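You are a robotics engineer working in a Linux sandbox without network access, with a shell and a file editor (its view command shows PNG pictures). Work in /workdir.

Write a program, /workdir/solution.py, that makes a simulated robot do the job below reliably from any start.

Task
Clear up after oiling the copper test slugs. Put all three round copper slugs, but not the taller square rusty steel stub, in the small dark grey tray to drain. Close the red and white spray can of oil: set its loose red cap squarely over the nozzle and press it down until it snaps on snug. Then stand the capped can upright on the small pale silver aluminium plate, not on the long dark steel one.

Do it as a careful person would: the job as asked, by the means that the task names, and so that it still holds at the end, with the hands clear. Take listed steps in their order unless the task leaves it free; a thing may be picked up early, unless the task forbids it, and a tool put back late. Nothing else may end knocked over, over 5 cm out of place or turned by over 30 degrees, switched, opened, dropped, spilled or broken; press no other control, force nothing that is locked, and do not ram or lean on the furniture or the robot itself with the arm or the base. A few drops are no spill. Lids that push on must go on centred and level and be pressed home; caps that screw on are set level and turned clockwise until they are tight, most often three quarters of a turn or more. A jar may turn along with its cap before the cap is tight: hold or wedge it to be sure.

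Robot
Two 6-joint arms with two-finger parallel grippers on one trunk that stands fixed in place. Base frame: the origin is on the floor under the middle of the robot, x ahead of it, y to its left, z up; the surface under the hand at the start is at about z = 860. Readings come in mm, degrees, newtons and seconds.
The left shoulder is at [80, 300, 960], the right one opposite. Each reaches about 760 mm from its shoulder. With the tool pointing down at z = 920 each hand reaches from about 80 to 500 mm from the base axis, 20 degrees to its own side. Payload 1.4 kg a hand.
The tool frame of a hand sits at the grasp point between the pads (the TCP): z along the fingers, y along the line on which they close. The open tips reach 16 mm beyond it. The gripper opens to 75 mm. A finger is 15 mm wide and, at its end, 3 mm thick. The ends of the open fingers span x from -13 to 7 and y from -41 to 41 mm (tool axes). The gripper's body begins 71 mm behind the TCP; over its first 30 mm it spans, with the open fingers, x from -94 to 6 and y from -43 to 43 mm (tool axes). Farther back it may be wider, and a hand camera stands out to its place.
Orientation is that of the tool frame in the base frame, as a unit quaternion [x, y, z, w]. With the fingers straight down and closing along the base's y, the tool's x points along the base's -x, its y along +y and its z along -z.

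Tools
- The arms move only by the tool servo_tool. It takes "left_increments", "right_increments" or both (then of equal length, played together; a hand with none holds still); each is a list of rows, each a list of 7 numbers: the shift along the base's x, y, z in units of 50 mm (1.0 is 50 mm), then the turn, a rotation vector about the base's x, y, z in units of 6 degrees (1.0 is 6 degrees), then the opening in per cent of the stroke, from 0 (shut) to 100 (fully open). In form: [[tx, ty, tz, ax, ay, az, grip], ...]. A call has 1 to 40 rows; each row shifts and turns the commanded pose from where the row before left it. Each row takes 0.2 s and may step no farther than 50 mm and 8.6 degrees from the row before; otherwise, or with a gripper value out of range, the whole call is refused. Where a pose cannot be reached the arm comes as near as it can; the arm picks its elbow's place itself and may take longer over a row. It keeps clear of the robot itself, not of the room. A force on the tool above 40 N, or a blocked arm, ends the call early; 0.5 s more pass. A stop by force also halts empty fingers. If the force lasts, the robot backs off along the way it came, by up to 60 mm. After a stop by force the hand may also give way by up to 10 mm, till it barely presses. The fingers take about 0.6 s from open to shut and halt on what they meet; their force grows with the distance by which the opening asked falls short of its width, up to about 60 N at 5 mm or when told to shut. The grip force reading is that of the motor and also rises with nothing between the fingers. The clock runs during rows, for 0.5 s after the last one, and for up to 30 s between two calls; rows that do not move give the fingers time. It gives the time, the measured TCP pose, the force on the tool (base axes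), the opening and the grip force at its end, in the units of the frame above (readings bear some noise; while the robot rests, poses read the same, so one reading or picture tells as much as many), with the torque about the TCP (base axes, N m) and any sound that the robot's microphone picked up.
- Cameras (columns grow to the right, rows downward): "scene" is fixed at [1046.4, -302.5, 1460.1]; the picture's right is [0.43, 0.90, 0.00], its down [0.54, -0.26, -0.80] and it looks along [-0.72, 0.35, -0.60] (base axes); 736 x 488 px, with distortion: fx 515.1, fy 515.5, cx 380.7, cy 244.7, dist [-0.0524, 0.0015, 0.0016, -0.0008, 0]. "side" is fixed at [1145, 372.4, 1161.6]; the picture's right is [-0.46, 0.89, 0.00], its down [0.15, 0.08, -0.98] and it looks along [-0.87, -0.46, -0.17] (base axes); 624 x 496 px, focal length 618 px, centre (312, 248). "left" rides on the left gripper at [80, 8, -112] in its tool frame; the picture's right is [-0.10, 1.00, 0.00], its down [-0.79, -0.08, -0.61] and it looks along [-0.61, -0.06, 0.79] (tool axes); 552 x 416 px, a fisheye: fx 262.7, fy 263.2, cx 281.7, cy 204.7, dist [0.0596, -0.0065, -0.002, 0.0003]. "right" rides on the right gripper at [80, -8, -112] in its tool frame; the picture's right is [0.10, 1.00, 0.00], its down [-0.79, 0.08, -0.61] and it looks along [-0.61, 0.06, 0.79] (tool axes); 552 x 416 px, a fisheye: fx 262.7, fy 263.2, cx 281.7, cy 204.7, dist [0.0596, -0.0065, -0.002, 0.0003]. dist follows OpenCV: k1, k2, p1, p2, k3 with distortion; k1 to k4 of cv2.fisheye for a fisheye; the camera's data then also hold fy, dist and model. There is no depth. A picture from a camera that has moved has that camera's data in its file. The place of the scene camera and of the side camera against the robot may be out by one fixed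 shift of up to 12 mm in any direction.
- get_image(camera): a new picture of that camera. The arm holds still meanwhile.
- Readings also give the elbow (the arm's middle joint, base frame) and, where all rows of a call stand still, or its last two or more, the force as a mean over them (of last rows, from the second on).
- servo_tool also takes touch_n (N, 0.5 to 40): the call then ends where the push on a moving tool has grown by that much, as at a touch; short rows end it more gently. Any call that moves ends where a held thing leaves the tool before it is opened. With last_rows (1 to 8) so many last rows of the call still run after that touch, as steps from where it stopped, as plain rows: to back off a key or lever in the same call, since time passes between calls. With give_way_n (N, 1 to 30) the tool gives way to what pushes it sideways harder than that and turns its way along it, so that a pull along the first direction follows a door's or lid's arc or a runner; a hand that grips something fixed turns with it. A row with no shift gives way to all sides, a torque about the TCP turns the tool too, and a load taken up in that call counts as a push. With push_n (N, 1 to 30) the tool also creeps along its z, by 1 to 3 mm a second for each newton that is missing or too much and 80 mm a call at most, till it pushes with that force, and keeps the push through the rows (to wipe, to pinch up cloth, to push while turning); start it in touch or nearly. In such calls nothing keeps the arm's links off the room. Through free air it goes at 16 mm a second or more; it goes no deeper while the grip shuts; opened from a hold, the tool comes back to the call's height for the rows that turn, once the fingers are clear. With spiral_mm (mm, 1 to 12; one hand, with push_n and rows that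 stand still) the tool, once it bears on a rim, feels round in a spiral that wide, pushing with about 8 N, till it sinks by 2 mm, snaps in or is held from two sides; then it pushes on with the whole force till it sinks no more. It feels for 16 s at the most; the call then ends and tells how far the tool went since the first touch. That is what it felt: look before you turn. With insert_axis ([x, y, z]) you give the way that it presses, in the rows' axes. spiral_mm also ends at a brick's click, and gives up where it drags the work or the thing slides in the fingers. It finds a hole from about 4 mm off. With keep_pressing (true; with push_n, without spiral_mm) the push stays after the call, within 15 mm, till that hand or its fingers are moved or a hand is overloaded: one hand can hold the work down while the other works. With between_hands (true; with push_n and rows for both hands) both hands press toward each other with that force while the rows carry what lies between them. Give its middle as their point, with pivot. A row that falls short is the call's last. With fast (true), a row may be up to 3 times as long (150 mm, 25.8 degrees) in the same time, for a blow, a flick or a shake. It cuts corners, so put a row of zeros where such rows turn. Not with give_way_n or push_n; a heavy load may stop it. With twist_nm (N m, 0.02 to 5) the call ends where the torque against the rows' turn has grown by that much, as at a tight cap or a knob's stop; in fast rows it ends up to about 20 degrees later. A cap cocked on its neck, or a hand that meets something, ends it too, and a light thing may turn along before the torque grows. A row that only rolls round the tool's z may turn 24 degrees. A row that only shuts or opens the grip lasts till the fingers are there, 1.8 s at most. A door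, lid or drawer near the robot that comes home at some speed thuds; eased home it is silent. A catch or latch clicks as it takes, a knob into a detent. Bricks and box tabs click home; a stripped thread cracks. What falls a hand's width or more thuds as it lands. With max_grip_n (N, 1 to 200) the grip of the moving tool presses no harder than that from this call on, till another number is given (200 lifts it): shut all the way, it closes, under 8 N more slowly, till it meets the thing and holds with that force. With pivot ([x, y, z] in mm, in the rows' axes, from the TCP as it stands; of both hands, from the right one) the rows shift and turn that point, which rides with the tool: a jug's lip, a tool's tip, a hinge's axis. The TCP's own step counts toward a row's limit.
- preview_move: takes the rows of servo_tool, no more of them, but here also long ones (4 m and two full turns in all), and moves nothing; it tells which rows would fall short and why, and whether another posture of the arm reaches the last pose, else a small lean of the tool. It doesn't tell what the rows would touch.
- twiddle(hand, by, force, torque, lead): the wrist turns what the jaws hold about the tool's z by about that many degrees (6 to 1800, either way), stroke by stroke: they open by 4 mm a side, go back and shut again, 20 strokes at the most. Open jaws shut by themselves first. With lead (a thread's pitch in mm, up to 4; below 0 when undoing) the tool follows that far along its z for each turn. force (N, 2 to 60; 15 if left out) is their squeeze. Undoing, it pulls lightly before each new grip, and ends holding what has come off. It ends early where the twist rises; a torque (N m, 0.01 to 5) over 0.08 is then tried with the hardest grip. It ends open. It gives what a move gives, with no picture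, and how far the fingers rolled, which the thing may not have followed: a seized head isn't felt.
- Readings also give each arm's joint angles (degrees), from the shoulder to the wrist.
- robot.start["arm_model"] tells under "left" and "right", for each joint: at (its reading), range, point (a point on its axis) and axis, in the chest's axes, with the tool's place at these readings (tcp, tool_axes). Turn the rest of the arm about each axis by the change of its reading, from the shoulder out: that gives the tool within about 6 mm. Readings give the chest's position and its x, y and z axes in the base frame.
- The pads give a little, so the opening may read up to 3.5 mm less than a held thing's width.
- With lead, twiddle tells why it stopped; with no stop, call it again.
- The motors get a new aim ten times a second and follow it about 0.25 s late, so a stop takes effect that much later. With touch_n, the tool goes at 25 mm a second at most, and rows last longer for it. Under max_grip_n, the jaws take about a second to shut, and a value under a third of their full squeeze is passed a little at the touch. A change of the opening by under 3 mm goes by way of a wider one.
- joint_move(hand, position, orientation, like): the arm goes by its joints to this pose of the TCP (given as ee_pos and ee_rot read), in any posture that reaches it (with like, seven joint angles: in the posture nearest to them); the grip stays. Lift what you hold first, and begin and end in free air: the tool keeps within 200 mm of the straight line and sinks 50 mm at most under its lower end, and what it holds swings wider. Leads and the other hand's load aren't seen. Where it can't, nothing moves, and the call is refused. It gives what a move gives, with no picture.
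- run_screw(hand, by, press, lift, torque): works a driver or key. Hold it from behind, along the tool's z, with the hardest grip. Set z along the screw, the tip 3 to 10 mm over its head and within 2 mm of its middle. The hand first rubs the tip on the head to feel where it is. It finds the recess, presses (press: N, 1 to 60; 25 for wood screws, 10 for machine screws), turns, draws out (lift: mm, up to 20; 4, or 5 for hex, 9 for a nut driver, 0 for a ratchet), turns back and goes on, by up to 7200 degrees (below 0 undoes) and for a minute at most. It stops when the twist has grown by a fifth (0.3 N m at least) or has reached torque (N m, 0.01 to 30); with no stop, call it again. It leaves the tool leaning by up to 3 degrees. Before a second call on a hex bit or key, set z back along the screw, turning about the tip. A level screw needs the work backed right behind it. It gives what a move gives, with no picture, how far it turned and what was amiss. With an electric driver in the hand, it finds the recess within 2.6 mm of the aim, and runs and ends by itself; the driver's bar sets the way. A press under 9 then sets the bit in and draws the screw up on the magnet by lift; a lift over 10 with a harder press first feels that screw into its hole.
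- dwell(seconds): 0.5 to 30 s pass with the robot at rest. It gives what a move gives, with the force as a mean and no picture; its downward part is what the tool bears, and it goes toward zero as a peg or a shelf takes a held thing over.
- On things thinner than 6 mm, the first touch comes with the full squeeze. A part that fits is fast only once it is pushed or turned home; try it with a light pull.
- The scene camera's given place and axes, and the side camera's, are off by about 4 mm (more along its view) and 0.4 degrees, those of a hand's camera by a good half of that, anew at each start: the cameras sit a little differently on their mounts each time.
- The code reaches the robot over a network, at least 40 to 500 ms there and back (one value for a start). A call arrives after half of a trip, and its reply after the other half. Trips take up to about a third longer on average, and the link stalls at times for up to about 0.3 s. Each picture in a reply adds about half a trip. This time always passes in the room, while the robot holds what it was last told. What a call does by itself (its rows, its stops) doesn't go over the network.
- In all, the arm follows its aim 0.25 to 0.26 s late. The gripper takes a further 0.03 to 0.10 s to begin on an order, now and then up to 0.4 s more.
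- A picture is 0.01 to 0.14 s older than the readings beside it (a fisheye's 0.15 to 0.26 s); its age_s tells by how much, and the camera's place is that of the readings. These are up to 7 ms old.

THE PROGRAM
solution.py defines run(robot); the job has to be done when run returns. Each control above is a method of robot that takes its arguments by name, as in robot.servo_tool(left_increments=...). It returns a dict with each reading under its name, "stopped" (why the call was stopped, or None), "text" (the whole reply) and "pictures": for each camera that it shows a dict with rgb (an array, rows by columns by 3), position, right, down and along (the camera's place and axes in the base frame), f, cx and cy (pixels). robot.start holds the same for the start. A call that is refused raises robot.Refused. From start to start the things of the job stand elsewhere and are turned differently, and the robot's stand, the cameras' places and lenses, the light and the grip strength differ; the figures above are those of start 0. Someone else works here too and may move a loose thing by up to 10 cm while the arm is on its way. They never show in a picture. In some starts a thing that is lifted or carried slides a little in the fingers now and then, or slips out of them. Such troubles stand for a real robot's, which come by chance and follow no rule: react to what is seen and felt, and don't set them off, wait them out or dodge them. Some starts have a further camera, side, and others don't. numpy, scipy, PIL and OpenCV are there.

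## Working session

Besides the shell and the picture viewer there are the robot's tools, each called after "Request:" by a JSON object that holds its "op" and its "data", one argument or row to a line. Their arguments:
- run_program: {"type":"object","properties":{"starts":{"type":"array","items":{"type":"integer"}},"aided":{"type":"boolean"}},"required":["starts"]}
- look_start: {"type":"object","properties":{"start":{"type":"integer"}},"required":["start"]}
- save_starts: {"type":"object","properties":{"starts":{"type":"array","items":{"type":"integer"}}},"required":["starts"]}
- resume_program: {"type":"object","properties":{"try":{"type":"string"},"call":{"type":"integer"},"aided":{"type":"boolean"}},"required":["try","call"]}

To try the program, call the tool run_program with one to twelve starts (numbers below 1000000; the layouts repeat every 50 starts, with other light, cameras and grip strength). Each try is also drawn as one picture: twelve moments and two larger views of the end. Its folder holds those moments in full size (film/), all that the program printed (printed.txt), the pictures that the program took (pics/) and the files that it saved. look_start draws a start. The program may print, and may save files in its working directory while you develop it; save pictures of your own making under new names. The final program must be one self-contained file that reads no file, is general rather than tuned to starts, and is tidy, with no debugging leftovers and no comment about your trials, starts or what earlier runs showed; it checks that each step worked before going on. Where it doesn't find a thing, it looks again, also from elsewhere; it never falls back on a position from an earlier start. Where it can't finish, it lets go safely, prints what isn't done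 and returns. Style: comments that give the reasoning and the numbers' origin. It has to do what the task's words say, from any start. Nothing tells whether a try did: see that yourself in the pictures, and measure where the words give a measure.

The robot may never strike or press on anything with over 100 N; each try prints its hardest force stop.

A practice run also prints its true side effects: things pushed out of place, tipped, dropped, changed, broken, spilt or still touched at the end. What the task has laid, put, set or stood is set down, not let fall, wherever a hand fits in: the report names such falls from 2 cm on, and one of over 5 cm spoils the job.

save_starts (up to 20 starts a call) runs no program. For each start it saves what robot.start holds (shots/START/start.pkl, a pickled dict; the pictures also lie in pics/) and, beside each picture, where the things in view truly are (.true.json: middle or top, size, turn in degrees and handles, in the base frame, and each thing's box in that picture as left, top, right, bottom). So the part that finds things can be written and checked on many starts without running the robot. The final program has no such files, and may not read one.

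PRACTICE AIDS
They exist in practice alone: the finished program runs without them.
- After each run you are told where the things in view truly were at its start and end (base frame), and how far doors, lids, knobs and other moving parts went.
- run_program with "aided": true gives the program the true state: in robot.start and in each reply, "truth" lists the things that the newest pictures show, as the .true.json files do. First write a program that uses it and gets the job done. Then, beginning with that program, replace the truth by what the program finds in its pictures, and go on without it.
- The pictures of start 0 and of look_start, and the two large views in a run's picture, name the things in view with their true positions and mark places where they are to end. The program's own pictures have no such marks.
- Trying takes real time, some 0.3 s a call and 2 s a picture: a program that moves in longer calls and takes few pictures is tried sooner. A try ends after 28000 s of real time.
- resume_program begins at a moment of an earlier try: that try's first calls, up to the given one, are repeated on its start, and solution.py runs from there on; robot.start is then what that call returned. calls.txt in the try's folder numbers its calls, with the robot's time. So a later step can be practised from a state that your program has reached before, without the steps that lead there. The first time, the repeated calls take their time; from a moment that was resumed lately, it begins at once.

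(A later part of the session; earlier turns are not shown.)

```bash
cd /workdir/dev; wc -l src/*; cat /tmp/sv.txt | tail -30; cat src/1_geometry.py src/2_arm.py
```

```text
  244 src/1_geometry.py
  250 src/2_arm.py
  234 src/3_view.py
  324 src/4_scene.py
  319 src/5_planner.py
  289 src/6_job.py
 1660 total
"""Clear up after oiling: the slugs go into the tray, the cap onto the can, the can onto the plate.

Three facts about the robot shape this program:

* A hand is truly some degrees and up to 15 mm away from where it is read.  So every
  picture is fitted to models of the things, and one Kalman filter corrects the hands,
  the fixed cameras and the things together (Scene).
* With the fingers straight down the arms reach neither the top of the can nor the far
  half of the bench.  So the hands lean forward, and a search chooses the arm, lean and
  heading that keep the hand, its camera and the wrist clear of everything (Planner).
* The joints are soft, the wrist most of all.  So a weight is carried, and the cap is
  pressed, by commanding each joint ahead by its torque over its stiffness (Arm).

Units: mm, degrees, N.  Poses are 4 x 4 matrices in the base frame.
"""
import copy
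import itertools
from collections import namedtuple
from contextlib import suppress
from functools import partial

import cv2
import numpy as np
from numpy.linalg import inv, norm
from scipy.spatial.transform import Rotation

# ---------------------------------------------------------------- poses

BENCH = 860.0  # height of the bench top, from the task
X, Y, Z = np.eye(3)


def shift(offset):
    offset = np.asarray(offset, float)
    pose = np.tile(np.eye(4), offset.shape[:-1] + (1, 1))
    pose[..., :3, 3] = offset
    return pose


def turn(rotvec):
    rotvec = np.asarray(rotvec, float)
    pose = np.tile(np.eye(4), rotvec.shape[:-1] + (1, 1))
    matrices = Rotation.from_rotvec(rotvec.reshape(-1, 3), degrees=True).as_matrix()
    pose[..., :3, :3] = matrices.reshape(rotvec.shape[:-1] + (3, 3))
    return pose


def about(axis, degrees):
    return turn(np.multiply.outer(degrees, axis))


def place(pose):
    return pose[..., :3, 3]


def apply(pose, points):
    return points @ np.swapaxes(pose[..., :3, :3], -1, -2) + place(pose)[..., None, :]


def moved(pose, step):
    """The pose shifted by step[:3] and turned about its own origin by step[3:] (base axes)."""
    step = np.asarray(step, float)
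    return shift(place(pose) + step[..., :3]) @ turn(step[..., 3:]) @ shift(-place(pose)) @ pose


def difference(start, end):
    """The step for which moved(start, step) is end."""
    rotation = Rotation.from_matrix(end[..., :3, :3] @ np.swapaxes(start[..., :3, :3], -1, -2))
    return np.concatenate([place(end) - place(start), rotation.as_rotvec(degrees=True)], -1)


def tool_pose(point, heading, lean):
    """Jaws closing level; the fingers lean from straight down toward the heading."""
    return shift(point) @ about(Z, heading) @ about(Y, 180 - np.asarray(lean, float))


def heading_of(pose):
    return bearing(pose[..., :3, 1]) - 90


def bearing(way):
    return np.degrees(np.arctan2(way[..., 1], way[..., 0]))


def angle_between(one, other):
    return np.abs((one - other + 180) % 360 - 180)


def tilt_of(pose):
    return np.degrees(np.arccos(np.clip(pose[..., 2, 2], -1, 1)))


def grid(*axes):
    return np.stack(np.meshgrid(*axes, indexing="ij"), -1).reshape(-1, len(axes)).astype(float)


def ramp(value, zero, one):
    return np.clip((value - zero) / (one - zero), 0, 1)


# ---------------------------------------------------------------- the things


def lathe(*profile):
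    """Points on the rings (radius, height) of a round thing."""
    angle = np.radians(np.arange(0, 360, 5))
    return np.concatenate([np.c_[r * np.cos(angle), r * np.sin(angle), 0 * angle + z]
                           for r, z in profile])


def rounded(radius, foot, top, fillet):
    """A cylinder with a rounded top edge."""
    return lathe((radius, foot), *[(radius - fillet + fillet * np.cos(a),
                                    top - fillet + fillet * np.sin(a))
                                   for a in np.radians([0, 22, 45, 68, 90])])


def block(corner, *levels):
    """Points on the round-cornered rectangles (length, width, height) of a square thing."""
    angle = np.radians(np.arange(7.5, 360, 15))
    way = np.c_[np.cos(angle), np.sin(angle)]
    return np.concatenate([np.c_[np.sign(way) * (np.array([a, b]) / 2 - corner) + corner * way,
                                 0 * angle + z] for a, b, z in levels])


class Shape:
    """A model with its origin under its middle.  Parts are (look, points of a convex hull)."""

    def __init__(self, size, parts, weight=0.0, wall=0.0):
        self.radius = size[0] / 2 if len(size) == 2 else None  # None for square things
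        self.half = np.array([size[0], size[-2], size[-1]]) / 2
        self.height, self.parts, self.weight, self.wall = size[-1], parts, weight, wall
        # Points all over the surface, 5 to 7 mm apart, for masks and for clearances.
        counts = np.ceil(self.half / 3.5).astype(int) + 1
        points = grid(*[np.linspace(-h, h, n) for h, n in zip(self.half, counts)])
        points[:, 2] += self.half[2]
        reach = np.maximum(norm(points[:, :2], axis=1, keepdims=True), 1e-9)
        if self.radius:
            points[:, :2] *= np.minimum(1, self.radius / reach)
        self.skin = points[np.abs(self.distance(points)) < 1]

    def distance(self, points):
        """Signed distance to the solid; for a tray, to its walls."""
        if self.radius:
            side = np.hypot(points[..., 0], points[..., 1]) - self.radius
        else:
            a, b = np.abs(points[..., 0]) - self.half[0], np.abs(points[..., 1]) - self.half[1]
            side = np.hypot(np.maximum(a, 0), np.maximum(b, 0)) + np.minimum(np.maximum(a, b), 0)
        if self.wall:
            side = np.maximum(side, -side - self.wall)
        end = np.abs(points[..., 2] - self.half[2]) - self.half[2]
        return (np.hypot(np.maximum(side, 0), np.maximum(end, 0))
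                + np.minimum(np.maximum(side, end), 0))


def slug_shape(diameter, height):
    # Solid copper weighs 8.96 g/ccm; the edges are rounded by about 2 mm.
    weight = np.pi * diameter ** 2 / 4 * height * 8.96e-6 * 9.81
    return Shape((diameter, height), [("copper", rounded(diameter / 2 - 0.3, 0.8, height, 2))],
                 weight)


# Sizes as measured on the things.  The two small slugs are 30 and 34 mm tall, which the
# fixed cameras can hardly tell apart, so one model serves for both.
TALL_SLUG, SMALL_SLUG = slug_shape(34, 58), slug_shape(29, 32)
LABEL_FOOT, LABEL_TOP = 4.0, 126.5  # the can's label; a red band runs round its lowest 13 mm
CAP_SEAT = 130.0  # height of the cap's rim on the can when it is home
LABEL = ("label", lathe((32.5, LABEL_FOOT), (32.5, LABEL_TOP)))
CAP = Shape((66, 46), [("red", rounded(32.5, 0, 45.5, 5))], 0.2)
CAN = Shape((66, 162), [LABEL], 2.5)
CAPPED_CAN = Shape((66, 176), [LABEL, ("red", CAP.parts[0][1] + CAP_SEAT * Z)], 2.7)
STUB = Shape((32, 32, 112), [("rust", block(1, (31.5, 31.5, 0), (31.5, 31.5, 112))),
                             ("steel", block(1, (31.5, 31.5, 112)))])
# The tray's rim is a light line, so its inner edge is the one that shows all the way round.
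TRAY = Shape((160, 120, 35), [("tray", block(8, (153, 113, 35))),
                              ("tray", block(8, (152, 112, 0), (153, 113, 35)))], wall=5)
PLATE = Shape((150, 100, 4), [("plate", block(0.1, (150, 100, 0), (150, 100, 4)))])
TRAY_FLOOR = 4.0


class Body:
    """Anything whose pose is estimated.  A held thing's pose is kept relative to the hand."""

    def __init__(self, name, pose=None):
        self.name, self.local, self.holder = name, pose, None

    @property
    def pose(self):
        return self.local if self.holder is None else self.holder.pose @ self.local

    @pose.setter
    def pose(self, pose):
        self.local = pose if self.holder is None else inv(self.holder.pose) @ pose


class Thing(Body):
    def __init__(self, name, shape):
        super().__init__(name)
        self.shape = shape
        self.doubted = False  # the newest pictures show its place, but not the thing
        self.false_alarms = 0  # how often it was doubted, and yet was there

    @property
    def known(self):
        return self.local is not None

    @property
    def middle(self):
        return place(self.pose) + self.shape.half[2] * self.pose[:3, 2]

    @property
    def lying(self):
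        return 45 < tilt_of(self.pose) < 135

    @property
    def rest_height(self):
        """Height of its middle over what it rests on."""
        return self.shape.radius if self.lying else self.shape.half[2]

    @property
    def levelling(self):
        """The least turn after which it rests flat."""
        axis = self.pose[:3, 2]
        flat = axis * ([1, 1, 0] if self.lying else Z)
        return turn(Rotation.align_vectors(flat, axis)[0].as_rotvec(degrees=True))

    def at(self, pose):
        """A copy that stands elsewhere."""
        other = copy.copy(self)
        other.holder, other.local = None, pose
        return other

    def distance(self, points):
        return self.shape.distance((points - place(self.pose)) @ self.pose[:3, :3])

    def covers(self, point, margin):
        """Whether a point lies over this square thing, at least margin inside its edge."""
        local = (point - place(self.pose)) @ self.pose[:3, :3]
        return np.all(np.abs(local[..., :2]) < self.shape.half[:2] - margin, -1)

    def spheres(self):
        return apply(self.pose, self.shape.skin), np.full(len(self.shape.skin), 4.0)


# ---------------------------------------------------------------- the arms

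# The chain as robot.start["arm_model"] gives it, with angles counted from a straight, upright
# arm: base yaw, shoulder, elbow, wrist pitch, wrist yaw, roll.
SHOULDER_OUT, UPPER_ARM, FOREARM, WRIST = 20.0, 264.0, 252.2, 74.0
WRIST_TO_TCP = np.array([44.0, 0.0, 166.5])
JOINT_AXES = np.array([Z, Y, Y, Y, X, Z])
# The joints' ranges less 4 degrees.  A nearly straight elbow jerks, so the wrist stays within
# the span that the arm has with the elbow bent by 20 degrees.
JOINT_LOW = np.array([-140, -84, 0, -70, -84, -114])
JOINT_HIGH = np.array([140, 114, 157, 98, 84, 114])
LONGEST_SPAN = 508.4
STIFFNESS = np.array([80, 80, 80, 10, 10, 10])  # N m/rad: read force against joint lag
# Under a weight, the robot stops as blocked once the tool truly hangs this far from its command.
MOST_SAG = 90.0
FULL_OPENING = 75.0

# A finger as the hand camera shows it: tool z, x of its far edge, thickness.  The near edge
# runs straight along x = 7.
FINGER = np.array([[15, -6, 3], [12, -8.3, 3], [0, -17.5, 5], [-10, -23.5, 7.2], [-20, -30, 10.8],
                   [-30, -36.5, 14.8], [-50, -55, 23.3], [-71, -85, 24]])[::-1]


def finger_spheres():
    """Spheres (x, y, z, r) that fill one finger out to its back; its pad lies at y = 0."""
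    spheres, z = [], 12.5
    while z > -72:
        far, thickness = (np.interp(z, FINGER[:, 0], FINGER[:, i]) for i in (1, 2))
        r = max(thickness / 2, 3.5)
        count = int((7 - far - 2 * r) / (2 * r)) + 2
        spheres += [(x, thickness - r, z, r) for x in np.linspace(7 - r, far + r, count)]
        z -= 1.5 * r
    return np.array(spheres)


def rod(start, end, radius, count):
    return np.c_[np.linspace(start, end, count), np.full(count, radius)]


FINGER_SPHERES = finger_spheres()
# The gripper's body as the task gives it, and the motor behind it as the pictures show it.
BODY_SPHERES = np.vstack([np.c_[grid(np.linspace(-80, -8, 4), np.linspace(-32, 32, 4), [-87]),
                                np.full(16, 18)], rod([-44, 0, -120], [-44, 0, -166], 32, 3)])
# Upper arm, forearm and wrist link, each in the frame of the joint before it.
LINK_SPHERES = {1: rod(0 * Z, UPPER_ARM * Z, 50, 8), 2: rod(-25 * X, FOREARM * Z, 42, 9),
                3: np.vstack([rod(0 * Z, WRIST * Z, 38, 3), rod([-40, 0, WRIST], [-72, 0, WRIST], 40, 2)])}


class Setback(Exception):
    """A step went wrong, so that the job has to be looked at afresh."""


class Arm(Body):
    """One arm.  Its pose is the estimate of where the tool truly is."""

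    def __init__(self, robot, name):
        super().__init__(name)
        self.robot, self.side = robot, 1 if name == "left" else -1
        self.base = np.array([60.0, 300.0 * self.side, 960.0])
        self.reply = robot.start
        self.reading = self.command = self.aim = self.pose = self.read_pose()
        self.seen_from = self.reading  # the reading at the last picture
        self.mount = inv(self.reading) @ camera_pose(robot.start["pictures"][name])
        self.grip = min(self.opening / FULL_OPENING * 100, 100.0)
        self.push = 0.0  # the upward force that the command is ahead by
        self.most_sag = MOST_SAG
        self.trim = np.zeros(3)  # offset of the command that makes up for friction
        # At rest the hand is high up, out of the other's way, and its camera faces the work.
        self.rest = tool_pose([310, 275 * self.side, 1120], -30 * self.side, 40)
        self.came_from = self.rest  # where its last long way began
        self.held, self.held_width = None, 0.0
        self.sounds = []

    def read_pose(self):
        rotation = Rotation.from_quat(self.reply[self.name + "_ee_rot"])
        return shift(self.reply[self.name + "_ee_pos"]) @ turn(rotation.as_rotvec(degrees=True))

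    @property
    def opening(self):
        return self.reply[self.name + "_opening"]

    @property
    def slipped(self):
        """Whether the jaws have closed further since they took hold."""
        return bool(self.held) and self.opening < self.held_width - 4

    # ---- kinematics

    def joints(self, poses):
        """Joint angles that come nearest to the tool poses, and the room that the joints have left.

        That room is in mm, and a degree counts as 2 mm.
        """
        wrist = place(poses) - poses[..., :3, :3] @ WRIST_TO_TCP - self.base
        yaw = np.arctan2(wrist[..., 1], wrist[..., 0])
        axes = about(Z, -np.degrees(yaw)) @ poses
        pitch = np.arctan2(axes[..., 0, 2], axes[..., 2, 2]) % (2 * np.pi)
        out = np.hypot(wrist[..., 0], wrist[..., 1]) - SHOULDER_OUT - WRIST * np.sin(pitch)
        up = wrist[..., 2] - WRIST * np.cos(pitch)
        span = np.hypot(out, up)
        squares = np.minimum(span, LONGEST_SPAN) ** 2 - UPPER_ARM ** 2 - FOREARM ** 2
        elbow = np.arccos(np.maximum(squares / (2 * UPPER_ARM * FOREARM), -1))
        shoulder = np.arctan2(out, up) - np.arctan2(FOREARM * np.sin(elbow),
                                                    UPPER_ARM + FOREARM * np.cos(elbow))
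        angles = np.degrees(np.stack([yaw, shoulder, elbow, pitch - shoulder - elbow,
                                      -np.arcsin(np.clip(axes[..., 1, 2], -1, 1)),
                                      np.arctan2(axes[..., 1, 0], axes[..., 1, 1])], -1))
        margin = np.minimum(angles - JOINT_LOW, JOINT_HIGH - angles).min(-1)
        return angles, np.minimum(2 * margin, LONGEST_SPAN - span)

    def slack(self, poses, push=0.0):
        """The room that the joints have at true tool poses, with an upward push."""
        readings = self.to_reading(poses)
        return self.joints(self.pushing(readings, push) if push else readings)[1]

    def sag_left(self, poses, weight):
        """How much more the tool may sag at true poses where it bears a weight."""
        commands = self.pushing(self.to_reading(poses), weight)
        return self.most_sag - norm(place(commands) - place(poses), axis=-1)

    def frames(self, angles):
        """The frames of the six joints, and last that of the tool."""
        offsets = [self.base, SHOULDER_OUT * X, UPPER_ARM * Z, FOREARM * Z, WRIST * Z, 0 * Z]
        frames = [np.eye(4)]
        for i, offset in enumerate(offsets):
            frames.append(frames[-1] @ shift(offset) @ about(JOINT_AXES[i], angles[..., i]))
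        return frames[1:] + [frames[-1] @ shift(WRIST_TO_TCP)]

    def pushing(self, poses, force):
        """The commands under which the tool stays at the poses and pushes upward with the force.

        Merely aiming lower would bend the soft wrist alone, and so shove the tool forward.
        """
        angles = self.joints(poses)[0]
        *joints, tool = self.frames(angles)
        levers = np.stack([np.cross(frame[..., :3, :3] @ axis, place(tool) - place(frame))[..., 2]
                           for frame, axis in zip(joints, JOINT_AXES)], -1) / 1000
        return self.frames(angles + np.degrees(levers * force / STIFFNESS))[-1]

    def finger_spheres(self, poses, opening):
        one = FINGER_SPHERES[:, :3] + opening / 2 * Y
        return apply(poses, np.vstack([one, one * [1, -1, 1]])), np.tile(FINGER_SPHERES[:, 3], 2)

    def other_spheres(self, poses, camera=True):
        """The gripper's body, the links and the hand camera: a 22 mm cube on a rod."""
        hand = BODY_SPHERES
        if camera:
            middle = place(self.mount) - 10 * self.mount[:3, 2]
            hand = np.vstack([hand, rod([-15, 0, -128], middle, 7, 8), [*middle, 14]])
        frames = self.frames(self.joints(poses)[0])
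        groups = [(poses, hand)] + [(frames[i], link) for i, link in LINK_SPHERES.items()]
        return (np.concatenate([apply(frame, group[:, :3]) for frame, group in groups], -2),
                np.concatenate([group[:, 3] for _, group in groups]))

    # ---- motion

    def to_reading(self, poses):
        """What the arm will read when the tool is truly at these poses."""
        return poses @ (inv(self.pose) @ self.reading)

    def doubt(self, poses):
        """By how many mm the error at these true poses may differ from that at the last picture.

        It changes with the posture: across the bench by 10 mm as a rule, and by 20 mm at most.
        """
        steps = difference(self.seen_from, self.to_reading(poses))
        return np.minimum(norm(steps[..., :3], axis=-1) + 4 * norm(steps[..., 3:], axis=-1), 400) / 20

    def note(self, reply):
        """Follow the readings.  Their error arises mostly in the wrist, so it rides with the tool."""
        self.reply = reply
        reading = self.read_pose()
        self.pose, self.reading = reading @ inv(self.reading) @ self.pose, reading
        if reply.get("heard"):
            self.sounds.append(str(reply["heard"]))

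    def send(self, commands, rest):
        """Play command poses, one a row, and then some rows at rest."""
        rows, last = [], self.command
        for command in commands:
            step = difference(last, command)
            # A row may step 50 mm and 8.6 degrees, given in units of 50 mm and 6 degrees.
            count = int(max(norm(step[:3]) / 48, norm(step[3:]) / 8)) + 1
            rows += [[*(step[:3] / 50 / count), *(step[3:] / 6 / count), self.grip]] * count
            last = command
        rows += [[0.0] * 6 + [self.grip]] * rest
        for first in range(0, len(rows), 40):
            part = [[float(value) for value in row] for row in rows[first:first + 40]]
            self.note(self.robot.servo_tool(**{self.name + "_increments": part}))
            if self.reply["stopped"]:
                if "blocked" in self.reply["stopped"] and self.held and self.push >= 0:
                    self.most_sag -= 10  # so that the next plan spares this arm
                # After a stop the robot takes the measured pose as its command.
                self.command = self.aim = self.reading
                self.push, self.trim = 0.0, np.zeros(3)
                raise Setback(self.reply["stopped"])
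        self.command = last
        if self.slipped:
            raise Setback(f"the {self.held.name} has slipped")

    def go(self, poses, speed=150.0, push=None, rest=1):
        """Take the true tool through the poses in straight lines, easing in and out.

        The upward push changes evenly on the way to the one given.
        """
        aims, knots = [self.aim, *self.to_reading(np.reshape(poses, (-1, 4, 4)))], [0.0]
        steps = [difference(a, b) for a, b in zip(aims, aims[1:])]
        push = self.push if push is None else push
        for step in steps:  # a degree counts as 5 mm, the way that the wrist goes with it
            knots.append(knots[-1] + max(norm(step[:3]), 5 * norm(step[3:]), 1e-6))
        if knots[-1] > 100:  # a trim holds only near where it was found
            self.trim[:2] = 0
        # Rows last 0.2 s; easing makes the fastest of them 1.5 times the mean.
        count = int(max(1.5 * knots[-1] / (0.2 * speed), abs(push - self.push) / 1.5)) + 1
        commands, aim = [], self.aim
        for share in np.arange(1, count + 1) / count:
            way = knots[-1] * share ** 2 * (3 - 2 * share)
            i = min(np.searchsorted(knots, way), len(steps)) - 1
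            before, aim = aim, moved(aims[i], steps[i] * (way - knots[i]) / (knots[i + 1] - knots[i]))
            # Friction leaves a rising tool about 8 mm low.
            self.trim[2] = np.clip(self.trim[2] + (aim - before)[2, 3], 0, 8)
            force = self.push + share * (push - self.push)
            commands.append(self.pushing(shift(self.trim) @ aim, force))
        self.send(commands, rest)
        self.aim, self.push = aims[-1], push

    @property
    def target(self):
        """The true pose that the arm was last sent to."""
        return self.aim @ inv(self.reading) @ self.pose

    def centre(self, tolerance=1.0):
        """Work off the level part of the lag that friction leaves.

        The height is left alone: the shoulder sticks and slips by about 6 mm either way.
        """
        for _ in range(3):
            lag = (place(self.aim) - place(self.reading)) * [1, 1, 0]
            if norm(lag) < tolerance:
                break
            self.trim = np.clip(self.trim + 0.8 * lag, -8, 8)
            self.go(self.target)

    def set_opening(self, width):
        self.grip = float(np.clip(width / FULL_OPENING * 100, 0, 100))
        self.send([], 5)

    def heard(self, word):
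        return any(word in sound for sound in self.sounds)
```

```bash
cd /workdir/dev; cat src/5_planner.py
```

```text
# ---------------------------------------------------------------- planning

# How each thing is held: the TCP's height over its foot, the leans to choose from (best first)
# and the point from which the hand comes in (ahead, left, up).  The finger tips end 17 mm below
# the TCP.  Beyond 55 degrees the hand camera would touch the bench; under 65 degrees the
# gripper's body would touch the top of the can.
Style = namedtuple("Style", "height leans approach")
LOW_LEANS, HIGH_LEANS = [30, 38, 20, 45, 50, 55], [70, 65, 75, 80]
STYLES = {SMALL_SLUG: Style(24, LOW_LEANS, [-15, 0, 40]),
          TALL_SLUG: Style(46, [38, 30, 45, 52, 22, 60], [-15, 0, 45]),
          CAP: Style(27, LOW_LEANS, [-15, 0, 52]),
          CAN: Style(100, HIGH_LEANS, [-70, 0, 15]), CAPPED_CAN: Style(105, HIGH_LEANS, [-70, 0, 15])}
PICK_SPARE, RELEASE_SPARE = 7.0, 4.5  # room between each open jaw and the thing
AMPLE_GAP, IMPOSSIBLE = 18.0, -1000.0
HARDEST_PUSH = 20.0  # the cap snaps at about 12 N; at 24 N the arm lags so far that it stops
LIFT = 25.0
EASY, DETOUR_COST, BLOCKED = 10.0, 12.0, 1e5

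# Where a thing may go: points under its middle, a bonus for each, the point from which it
# comes in (ahead, left, up), what it is put on, and the hardest downward push needed there.
Goals = namedtuple("Goals", "points bonus hover support push")
Move = namedtuple("Move", "score arm thing grasp find_goals")
Route = namedtuple("Route", "cost poses room")


def offset(poses, way):
    """The tool poses shifted by a way that is given along their heading, leftward and upward."""
    return shift(about(Z, heading_of(poses))[..., :3, :3] @ np.asarray(way, float)) @ poses


def approach(poses, thing):
    """Where the open hand comes from to a grasp, and where it withdraws to."""
    return offset(poses, STYLES[thing.shape].approach)


def jaw_opening(thing, spare):
    return min(2 * thing.shape.radius + 2 * spare, FULL_OPENING)


def lenient(gap):
    """The fingers may brush the tray or a slug in it, by up to 6 mm, if nothing else will do:
    they come down with a push of a few newtons only."""
    return np.maximum(gap, (gap + 6) / 4)


def worth(gap):
    """The score of a gap: no better beyond an ample one, and much worse in the last 2 mm."""
    return np.minimum(gap, AMPLE_GAP) - 6 * np.clip(2 - gap, 0, 3)


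class Planner:
    def __init__(self, scene):
        self.scene = scene
        self.free_ground = None

    def mark_ground(self):
        """Between the things of the job, and before them up to the edge, the bench is free of
        other clutter.  That holds for where they stood at first."""
        scene = self.scene
        if self.free_ground is None:
            points = np.array([thing.middle[:2] for thing in scene.standing() if thing is not scene.stub])
            front = [[scene.edge + 12, y] for y in (points[:, 1].min() - 100, points[:, 1].max() + 100)]
            self.free_ground = cv2.convexHull(np.float32([*points, *front]))

    def depth_in_ground(self, point):
        if self.free_ground is None:
            return 0.0
        return cv2.pointPolygonTest(self.free_ground, (float(point[0]), float(point[1])), True)

    def room(self, arm, poses, opening, own=None, support=None, load=np.zeros((0, 3))):
        """For each pose, the least room that the arm has, with a load of points in the tool frame.

        The fingers are placed by sight; the rest of the arm is 5 mm less sure.
        """
        fingers, finger_radii = arm.finger_spheres(poses, opening)
        fingers = np.concatenate([fingers, apply(poses, load)], -2)
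        finger_radii = np.r_[finger_radii, np.zeros(len(load))]
        others, other_radii = arm.other_spheres(poses)
        room = [(others[..., 2] - BENCH - other_radii).min(-1) - 5]
        for thing in self.scene.standing():
            if thing is not own:
                room.append((thing.distance(others) - other_radii).min(-1) - 5)
                if thing is not support:
                    gaps = (thing.distance(fingers) - finger_radii).min(-1)
                    room.append(lenient(gaps) if self.scene.tray.covers(thing.middle, 0) else gaps)
        return np.min(room, 0)

    def rate(self, arm, thing, holds, goals, spare=RELEASE_SPARE, headings=None):
        """For each hold and goal point: the score and the tool pose of the best heading.

        A hold is the tool's pose from the point under the thing's middle, at heading 0.
        """
        points = np.reshape(goals.points, (-1, 1, 3))
        radial = bearing(points - arm.base)
        if headings is None:
            headings = radial + [-45, -30, -18, -8, 0, 8, 18, 30, 45]
        poses = shift(points) @ about(Z, headings + 0 * radial) @ holds[:, None, None]
        above = offset(poses, goals.hover)
        gaps = np.minimum.reduce([arm.slack(above), arm.sag_left(above, thing.shape.weight),
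                                  arm.slack(poses, -goals.push)])
        for stage in (poses, approach(poses, thing)):
            gaps = np.minimum(gaps, arm.slack(stage))
            good = gaps > 0
            gaps[good] = np.minimum(gaps[good], self.room(
                arm, stage[good], jaw_opening(thing, spare), thing, goals.support))
        # Other things being equal, the wrist is best straight.
        scores = worth(gaps) - 0.05 * angle_between(headings, radial)
        scores = np.where(gaps > 0, scores, IMPOSSIBLE)
        best = np.argmax(scores, -1)[..., None]
        return (np.take_along_axis(scores, best, -1)[..., 0],
                np.take_along_axis(poses, best[..., None, None], 2)[:, :, 0])

    # ---- where things may go

    def room_for(self, thing, points):
        reach = norm(thing.shape.half[1:]) if thing.lying else thing.shape.radius
        return np.min([other.distance(points + 2 * Z) - reach
                       for other in self.scene.standing() if other is not thing], 0)

    def tray_spots(self, slug):
        """Spots in the tray, each with a bonus for the room that it leaves for the later slugs."""
        scene = self.scene
        spots = grid(np.linspace(-52, 52, 13), np.linspace(-32, 32, 8), [TRAY_FLOOR])
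        points = apply(scene.tray.pose, spots)
        room = self.room_for(slug, points)
        points, room = points[room > 4], room[room > 4]
        # It arrives 20 mm above the wall.
        goals = Goals(points, 0.5 * np.minimum(room, 12), [-12, 0, TRAY.height + 18], None, 3)
        later = [other for other in scene.slugs
                 if other is not slug and not scene.tray.covers(other.middle, 0)]
        if not later or not len(points):
            return goals
        # The tall slug is held above the others' tops and needs the least room: it comes last.
        eases = [self.ease(other, slug, goals) for other in later[::-1]]
        ease = eases[0]
        if len(later) == 2:
            ease = np.minimum(ease, np.minimum(eases[1][:, :, None], eases[1][:, None, :]).max(0))
        return goals._replace(bonus=goals.bonus + 1.5 * (np.clip(ease.max(0), -25, 14) - 14))

    def ease(self, slug, earlier, goals):
        """[b, a]: the room for putting a slug on spot b once the earlier one stands on spot a."""
        style, points, eases = STYLES[slug.shape], goals.points, []
        for arm in self.scene.arms:
            scores, poses = self.rate(arm, slug, tool_pose(style.height * Z, 0, style.leans[1::2]), goals)
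            best = np.argmax(scores, 0), np.arange(len(points))
            fingers, radii = arm.finger_spheres(poses[best], jaw_opening(slug, RELEASE_SPARE))
            gaps = (earlier.shape.distance(fingers[:, None] - points[:, None]) - radii).min(-1)
            eases.append(np.minimum(worth(lenient(gaps)), scores[best][:, None]))
        # A slug is set down to within about 5 mm, which is counted double here.
        apart = norm(points - points[:, None], axis=2) - slug.shape.radius - earlier.shape.radius
        return np.minimum(np.max(eases, 0), worth(2 * apart - 4))

    def can_top(self, cap):
        # It arrives 14 mm above the nozzle.
        can = self.scene.can
        return Goals(np.array([place(can.pose) + CAP_SEAT * Z]), 0,
                     [0, 0, CAN.height - CAP_SEAT + 14], can, HARDEST_PUSH)

    def plate_spots(self, can):
        offsets = grid([-20, 0, 20], [-6, 0, 6], [0])
        points = apply(self.scene.plate.pose, offsets + PLATE.height * Z)
        return Goals(points, -0.5 * norm(offsets, axis=1), [0, 0, 21], self.scene.plate, 3)

    def bench_spots(self, thing, near=None, spacing=15):
        """Free spots on the bench: best clear of the edge, far from other things, and near the
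        given point."""
        low = [self.scene.edge + 14 + thing.shape.radius, WORK_LOW[1]]
        points = grid(*(np.arange(a, b, spacing) for a, b in zip(low, WORK_HIGH)), [BENCH])
        depths = np.array([self.depth_in_ground(point) for point in points])
        room = self.room_for(thing, points)
        usable = (depths > thing.shape.radius) & (room > 15) & ~self.scene.tray.covers(points, 0)
        bonus = 0.1 * np.minimum(depths, 50) + 0.06 * np.minimum(room, 100) - 6
        if near is not None:
            bonus -= norm(points - near, axis=1)
        return Goals(points[usable], bonus[usable], [0, 0, LIFT], None, 3)

    # ---- choosing grasps and ways

    def grasps(self, arm, thing):
        """For each of the thing's leans: the hold, and the score and pose of the best grasp."""
        style = STYLES[thing.shape]
        height, headings = style.height, None
        if thing.lying:  # the jaws go across its axis
            height, headings = 22, bearing(thing.pose[:3, 2]) + np.array([0, 180])
        holds = tool_pose(height * Z, 0, style.leans)
        here = Goals(thing.middle - thing.rest_height * Z, 0, LIFT * Z, None, 0)
        return holds, *self.rate(arm, thing, holds, here, PICK_SPARE, headings)

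    def direct_move(self, thing, goals):
        """The best grasp with which one hand takes a thing to one of the goals."""
        best = Move(IMPOSSIBLE, None, thing, None, None)
        for arm in self.scene.arms:
            holds, picks, grasps = self.grasps(arm, thing)
            usable = picks[:, 0] > IMPOSSIBLE
            if not usable.any() or not len(goals.points):
                continue
            places, poses = self.rate(arm, thing, holds[usable], goals)
            # The tightest place counts most; the sum breaks ties.
            scores = (np.minimum(picks[usable], places) + 0.3 * (picks[usable] + places)
                      - 0.6 * np.flatnonzero(usable)[:, None] + goals.bonus)
            for hold in np.argsort(-scores.max(1))[:3]:
                point = np.argmax(scores[hold])
                if scores[hold, point] > max(best.score, IMPOSSIBLE / 2):
                    grasp, end = grasps[usable][hold, 0], offset(poses[hold, point], goals.hover)
                    there = self.route(arm, arm.rest, approach(grasp, thing),
                                       jaw_opening(thing, PICK_SPARE))
                    onward = self.route(arm, shift(LIFT * Z) @ grasp, end, 2 * thing.shape.radius,
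                                        thing, inv(grasp) @ thing.pose)
                    score = scores[hold, point] - there.cost / 200 - onward.cost / 60
                    if score > best.score:
                        best = Move(score, arm, thing, grasp, None)
        return best

    def by_way_of_bench(self, thing, onward):
        """The best move of a thing to a spot on the bench; onward() rates what can follow then."""
        best, start = Move(IMPOSSIBLE, None, thing, None, None), thing.pose
        spots = self.bench_spots(thing, spacing=45)
        for point, bonus in zip(spots.points, spots.bonus):
            move = self.direct_move(thing, spots._replace(points=point[None], bonus=bonus))
            if move.score > max(best.score, IMPOSSIBLE / 2):
                thing.pose = shift((point - thing.middle) * [1, 1, 0]) @ start
                score = min(move.score - bonus, onward()) + bonus
                thing.pose = start
                if score > best.score:
                    best = move._replace(score=score, find_goals=partial(self.bench_spots, near=point))
        return best._replace(score=best.score - DETOUR_COST)

    def next_move(self, things, find_goals):
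        """Move the easiest of the things.  If none is easy, see whether it helps to hand one
        over to the other arm by way of the bench, or to stand the can elsewhere first."""
        def best(*moves):
            return max(moves, key=lambda move: move.score - 4 * (move.thing.shape is TALL_SLUG))

        def easiest():
            return best(*(self.direct_move(thing, find_goals(thing)) for thing in things))

        def prospects():
            """The can must not bar any of the things where it is stood."""
            picks = np.array([max(self.grasps(arm, thing)[1].max() for arm in self.scene.arms)
                              for thing in things])
            return max(easiest().score, picks.max() - 2 * DETOUR_COST) - 20 * np.sum(picks < 0)

        move = easiest()._replace(find_goals=find_goals)
        for thing in things:
            if move.score < EASY:
                goals = find_goals(thing)
                move = best(move, self.by_way_of_bench(thing, lambda: self.direct_move(thing, goals).score))
        if move.score < 0 and self.scene.can not in things:
            parking = self.by_way_of_bench(self.scene.can, prospects)
            if parking.score > prospects():
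                move = best(move, parking)
        return move

    def hold_of(self, arm):
        """The hold under which what the arm holds would rest flat."""
        thing = arm.held
        hold = shift(thing.rest_height * Z) @ thing.levelling @ shift(-thing.middle) @ arm.pose
        return about(Z, -heading_of(hold)) @ hold

    def placing(self, arm, goals, changes):
        """The best tool pose for putting what the arm holds on a goal, or None.

        Where the reach runs out, leaning the hand farther gains 3 mm a degree.  A slug or
        the can rocks back from 6 degrees, but the cap has to go on level.  The more changes
        of mind there have been, the more it counts to stay as the hand is.
        """
        best, present = (IMPOSSIBLE / 2, None), heading_of(arm.target)
        for tilt in [0] if goals.support is self.scene.can else [0, 3, 6]:
            for headings in [None, present[None]] if changes else [None]:
                hold = about(Y, [-tilt]) @ self.hold_of(arm)
                (scores,), (poses,) = self.rate(arm, arm.held, hold, goals, headings=headings)
                scores += (goals.bonus - 3 * tilt
                           - 0.03 * (1 + changes) * norm(place(poses) - place(arm.pose), axis=1)
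                           - 0.15 * changes * angle_between(heading_of(poses), present))
                if scores.max(initial=-np.inf) > best[0]:
                    best = (scores.max(), poses[np.argmax(scores)])
        return best[1]

    def route(self, arm, start, goal, opening, thing=None, hold=None):
        """The best way to a goal: up, across and down.

        An arm reaches less far higher up, so it may draw back as it rises.  A thing that is
        carried stays low and over the bench, in case it slips; an empty hand keeps well clear.
        """
        ample, climb, load = 35, 0.5, np.zeros((0, 3))
        if thing:
            ample, climb, load = 16, 3.0, apply(hold, thing.shape.skin[::5])
        low, routes = min(start[2, 3], goal[2, 3]), []
        aside = np.cross(place(goal) - place(start), Z)
        aside /= norm(aside) + 1e-9
        for height, slope, detour in itertools.product(np.arange(low, max(low + 1, 1140), 20),
                                                       (0, 0.4, 0.8, 1.2), (0, -70, 70, -140, 140)):
            rises = [max(height - pose[2, 3], 0) for pose in (start, goal)]
            ends = [offset(pose, [-slope * rise, 0, rise]) for pose, rise in zip((start, goal), rises)]
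            via = shift(detour * aside) @ moved(ends[0], difference(*ends) / 2)
            cost = climb * (height - low) + abs(detour) + 0.3 * slope * sum(rises)
            if detour and (thing or height < 1000):
                cost += 10 * max(-self.depth_in_ground(place(via)), 0)
            routes.append((cost, [start, ends[0], via, ends[1], goal]))
        best = Route(np.inf, None, None)
        for cost, waypoints in sorted(routes, key=lambda route: route[0]):
            if cost >= best.cost:
                break
            steps = [difference(a, b) for a, b in zip(waypoints, waypoints[1:])]
            shares = [np.linspace(0, 1, int(norm(step) / 15) + 1, endpoint=False) for step in steps]
            poses = np.concatenate([moved(pose, np.outer(share, step))
                                    for pose, step, share in zip(waypoints, steps, shares)] + [[goal]])
            room = self.room(arm, poses, opening, own=thing, load=load)
            # The joints need no margin for errors of sight: 8 degrees are ample for them.
            gaps = np.minimum(room, arm.slack(poses) * ample / 16)
            # The ends may be tight already; that is no fault of the way.
            wanted = np.minimum.reduce([np.full(len(poses), ample)] + [
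                gaps[i] + 0.2 * norm(place(poses) - place(poses[i]), axis=1) for i in (0, -1)])
            cost += np.sum(np.maximum(wanted - gaps, 0) ** 2) * 60 / ample
            cost += BLOCKED * (gaps.min() < min(gaps[0], gaps[-1], 2) - 2)
            if cost < best.cost:
                best = Route(cost, poses, room)
        return best
```

```bash
cd /workdir/dev; cat src/6_job.py
```

```text
# ---------------------------------------------------------------- the job

# Further places and headings from which the left hand (mirrored: the right) overlooks the bench.
LOOKOUTS = [([400, 130, 1120], -5), ([430, 400, 1120], -55)]


class Replan(Setback):
    """Something is not as planned, but the estimates are up to date."""


class Job:
    def __init__(self, robot):
        self.scene = Scene(robot)
        self.planner = Planner(self.scene)
        self.arms = self.scene.arms

    # ---- getting about and looking

    def begin(self):
        """The hands may start round or beside a thing: straight up, then back and up."""
        for arm in self.arms:
            raised = shift(70 * Z) @ arm.pose
            back = tool_pose([arm.rest[0, 3] - 20, raised[1, 3], 1060], 0, 25)
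            arm.go([raised], speed=120)
            arm.go([back, arm.rest], speed=300)

    def travel(self, arm, goal):
        """Go to a goal, with a halt for a look before the arm comes nearer to anything than it
        is sure of its own place."""
        thing = arm.held
        if norm(place(goal) - place(arm.target)) > 60:
            arm.came_from = arm.target
        for halts_left in range(5, -1, -1):
            route = self.planner.route(arm, arm.target, goal, arm.opening, thing, thing and thing.local)
            if route.cost >= BLOCKED and goal is not arm.rest:
                raise Setback(f"the {arm.name} arm has no clear way")
            doubt = arm.doubt(route.poses)
            unsure = (route.room < doubt) & (doubt > 6)
            if thing is self.scene.can:
                # If it slides down in the jaws, it drags on the bench and shoves what lies
                # there.  So it is looked at just before it gets over such a thing, and after.
                feet = place(route.poses @ thing.local) * [1, 1, 0] + BENCH * Z
                gaps = self.planner.room_for(thing, feet)
                for least in (8, -20):
                    unsure |= (gaps < least) & (gaps[0] > least + 16)
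            halt = max(np.argmax(unsure), 1) if unsure.any() and halts_left else None
            arm.go(route.poses[:halt], speed=170 if thing else 300)
            if halt is None:
                return
            if goal is arm.rest:
                self.scene.look(arm)
            else:
                self.look(arm)

    def rest(self, arm):
        if norm(place(arm.target) - place(arm.rest)) < 40:
            return
        # An arm that has reached round the can has to go back the way it came.
        if self.planner.route(arm, arm.target, arm.rest, arm.opening).cost >= BLOCKED:
            with suppress(Setback):
                self.travel(arm, arm.came_from)
        self.travel(arm, arm.rest)

    def look(self, arm, needed=None, trusted=None):
        """Look, and break off if a thing has been moved, or if one that matters has gone."""
        before = [(thing, thing.middle, thing.doubted) for thing in self.scene.standing()]
        self.scene.look(arm)
        for thing, _, doubted in before:
            matters = thing is needed or not (doubted or arm.held or thing is trusted)
            if thing.doubted and matters:
                raise Setback(f"the {thing.name} is not to be seen where it was")
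        for thing, middle, _ in before:
            if norm(thing.middle - middle) > 15:
                raise Replan(f"the {thing.name} has been moved")

    def survey(self):
        """Find every thing; for one that is missing, look again from elsewhere."""
        for arm in self.arms:
            self.rest(arm)
        self.scene.survey()
        for (point, heading), arm in itertools.product(LOOKOUTS, self.arms):
            if self.missing():
                arm.go([tool_pose(np.multiply(point, [1, arm.side, 1]), heading * arm.side, 35)], speed=300)
                self.scene.survey()
                arm.go([arm.rest], speed=300)

    def missing(self):
        return [thing for thing in self.scene.things if not thing.known or thing.doubted]

    def settle(self, arm, aim, tolerance, tries=3, **things):
        """Go to aim() and look, until the hand is there to within the tolerance, level."""
        for _ in range(tries):
            arm.go([aim()], speed=80)
            arm.centre()
            self.look(arm, **things)
            miss = norm((place(aim()) - place(arm.pose))[:2])
            if miss < tolerance:
                return
        if miss > 3 * tolerance:
            raise Replan(f"the {arm.name} hand stays {miss:.0f} mm off its aim")

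    # ---- picking up and setting down

    def pick(self, move):
        arm, thing = move.arm, move.thing
        for other in self.arms:
            if other is not arm:
                self.rest(other)
        planned_at = thing.middle

        def grasp():  # it follows the thing as the estimate of its place improves
            return shift(thing.middle - planned_at) @ move.grasp

        arm.set_opening(jaw_opening(thing, PICK_SPARE))
        self.travel(arm, approach(grasp(), thing))
        self.settle(arm, lambda: approach(grasp(), thing), 2.0, needed=thing)
        if min(arm.slack(grasp()), arm.sag_left(grasp(), thing.shape.weight)) < -2:
            raise Replan(f"the {thing.name} lies farther off than it seemed")
        # Friction leaves a sinking hand about 4 mm high.  Between the fingers the thing is in
        # deep shadow, so there the jaws are the better judge of it.
        self.settle(arm, lambda: shift(-3 * Z) @ grasp(), 3.0, tries=2, trusted=thing)
        arm.set_opening(0)
        width = arm.opening
        if abs(width - 2 * thing.shape.radius) > 5:  # the pads give by up to 3.5 mm
            arm.set_opening(jaw_opening(thing, PICK_SPARE))
            arm.go([approach(arm.target, thing)], speed=80)
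            raise Setback(f"the jaws closed to {width:.0f} mm, not on the {thing.name}")
        self.scene.attach(thing, arm)
        arm.go([arm.target], push=thing.shape.weight, rest=0)
        arm.go([shift(LIFT * Z) @ arm.target], speed=80)
        self.look(arm)

    def deliver(self, arm, find_goals):
        """Bring what the arm holds over a goal, until a look finds it there, and put it on."""
        thing = arm.held
        for changes in range(5):
            goals = find_goals(thing)
            pose = self.planner.placing(arm, goals, changes)
            if pose is None:
                raise Setback(f"the {thing.name} can't be put in its place with this hold")
            step = difference(arm.target, offset(pose, goals.hover))
            if norm(step[:3]) < 20 and norm(step[3:]) < 12:
                if goals.support is self.scene.can:
                    return self.put_cap_on(arm, heading_of(pose), goals.hover[2])
                return self.set_down(arm, pose, goals.hover)
            self.travel(arm, offset(pose, goals.hover))
            self.look(arm, goals.support)
        raise Setback(f"the place for the {thing.name} keeps changing")

    def set_down(self, arm, pose, hover):
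        thing = arm.held
        arm.go([offset(pose, hover)], speed=80)
        arm.go([shift(height * Z) @ pose for height in (min(hover[2], 35), 12)], speed=60)
        arm.centre(1.5)
        arm.go([pose], speed=40)
        self.let_go(arm)
        self.look(arm, thing)

    def let_go(self, arm):
        """The height is unsure by some millimetres, so the thing is felt down: the push turns
        from bearing its weight to 2.5 N downward, and then to nothing."""
        thing = arm.held
        arm.go([arm.target], push=-2.5, rest=2)
        arm.go([arm.target], push=0)
        self.scene.detach(arm)
        arm.set_opening(jaw_opening(thing, RELEASE_SPARE))
        arm.go([approach(arm.target, thing)], speed=80)

    def put_cap_on(self, arm, heading, hover):
        scene, cap, can = self.scene, self.scene.cap, self.scene.can

        def aim(height):
            return (shift(place(can.pose) + (CAP_SEAT + height) * Z) @ about(Z, heading)
                    @ self.planner.hold_of(arm))

        for _ in range(3):
            self.settle(arm, lambda: aim(hover), 2.0, needed=can)
            arm.sounds = []
            try:
                # Here the rim is round the nozzle and the top of the dome, but still free.
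                self.settle(arm, lambda: aim(14), 1.2, tries=4, needed=can)
                arm.go([aim(0)], push=-3, speed=25)
                for push in np.arange(6, HARDEST_PUSH + 1, 2):
                    if not arm.heard("snap"):
                        arm.go([arm.target], push=-push, rest=0)
                arm.go([arm.target], push=0)
            except Setback:
                if not arm.heard("snap"):  # whatever follows must not drag the can along
                    arm.go([shift((aim(hover) - arm.target)[2, 3] * Z) @ arm.target], push=0, speed=60)
                    raise
            if arm.heard("snap"):
                scene.things.remove(cap)
                can.shape, arm.held = CAPPED_CAN, None
                arm.set_opening(FULL_OPENING)
                arm.go([approach(arm.target, cap)], speed=80)
                return self.look(arm, can)
            print("The cap did not snap on; lifting it to try again.")
        arm.go([aim(hover)], speed=60)
        raise Setback("the cap does not snap on")

    def empty_hands(self):
        """Stand on the bench whatever a hand still holds; note what has slipped out."""
        for arm in self.arms:
            thing = arm.held
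            if not thing:
                continue
            with suppress(Setback):  # after a slip the jaws may still be closing
                arm.set_opening(0)
            if arm.opening < 3:
                print(f"The {thing.name} has slipped out of the {arm.name} hand.")
                self.scene.detach(arm)
                thing.doubted = True
                arm.go([offset(arm.target, [-15, 0, 30])], push=0, speed=80)
                continue
            # What hangs by a narrower part, such as the can by its valve, is not carried far.
            near, arm.held_width = thing.middle if arm.slipped else None, arm.opening
            self.scene.look(arm)
            if self.scene.drop(thing) < 8 and tilt_of(thing.levelling) < 8:
                self.let_go(arm)  # it rests there already
            else:
                arm.go([arm.target], push=thing.shape.weight)
                self.deliver(arm, partial(self.planner.bench_spots, near=near))

    # ---- the steps in their order

    def steps_left(self):
        """(what is not done, the things to move for it, where they go)."""
        scene, planner, steps = self.scene, self.planner, []

        def rests_on(thing, support, margin):
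            return (thing.known and support.known and not thing.doubted and not thing.holder
                    and support.covers(thing.middle, margin))

        slugs = [slug for slug in scene.slugs if not rests_on(slug, scene.tray, 10)]
        if slugs:
            steps.append((f"{len(slugs)} of the slugs not in the tray", slugs, planner.tray_spots))
        if scene.cap in scene.things:
            steps.append(("the cap not on the can", [scene.cap], planner.can_top))
        if not rests_on(scene.can, scene.plate, 30) or scene.can.lying:
            steps.append(("the can not on the aluminium plate", [scene.can], planner.plate_spots))
        return steps

    def work(self):
        """Move one thing after the other, until a survey shows that nothing is left to do."""
        move, surveyed = None, False
        for _ in range(30):  # five moves do the job; the rest allows for detours and setbacks
            try:
                if not (surveyed and self.steps_left()):
                    self.empty_hands()
                    self.survey()
                    lost = [thing.name for thing in self.missing() if thing is not self.scene.stub]
                    if lost:
                        return print("Not found: " + ", ".join(lost) + ".")
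                    if not self.steps_left():
                        return
                    self.planner.mark_ground()
                    surveyed = True
                if not (move and move.arm.held):
                    _, things, find_goals = self.steps_left()[0]
                    move = self.planner.next_move(things, find_goals)
                    if move.score < IMPOSSIBLE / 2:
                        raise Setback(f"no hand has a clear way to move the {things[0].name}")
                    self.pick(move)
                self.deliver(move.arm, move.find_goals)
            except Replan as news:
                print(f"Planning anew: {news}.")
            except Setback as setback:
                print(f"Setback: {setback}.")
                surveyed = False

    def withdraw(self):
        with suppress(Setback):
            self.empty_hands()
        for arm in self.arms:
            if arm.held:  # no way leads to a free spot, so it goes straight down
                arm.go([shift(-self.scene.drop(arm.held) * Z) @ arm.target], speed=40)
                self.let_go(arm)
            self.rest(arm)


def run(robot):
    job = Job(robot)
    for stage in (job.begin, job.work, job.withdraw):
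        try:
            stage()
        except (Setback, robot.Refused) as trouble:
            print(f"Broken off: {trouble}.")
    left = [step[0] for step in job.steps_left()]
    print("Not done: " + "; ".join(left) + "." if left else "All done.")
```

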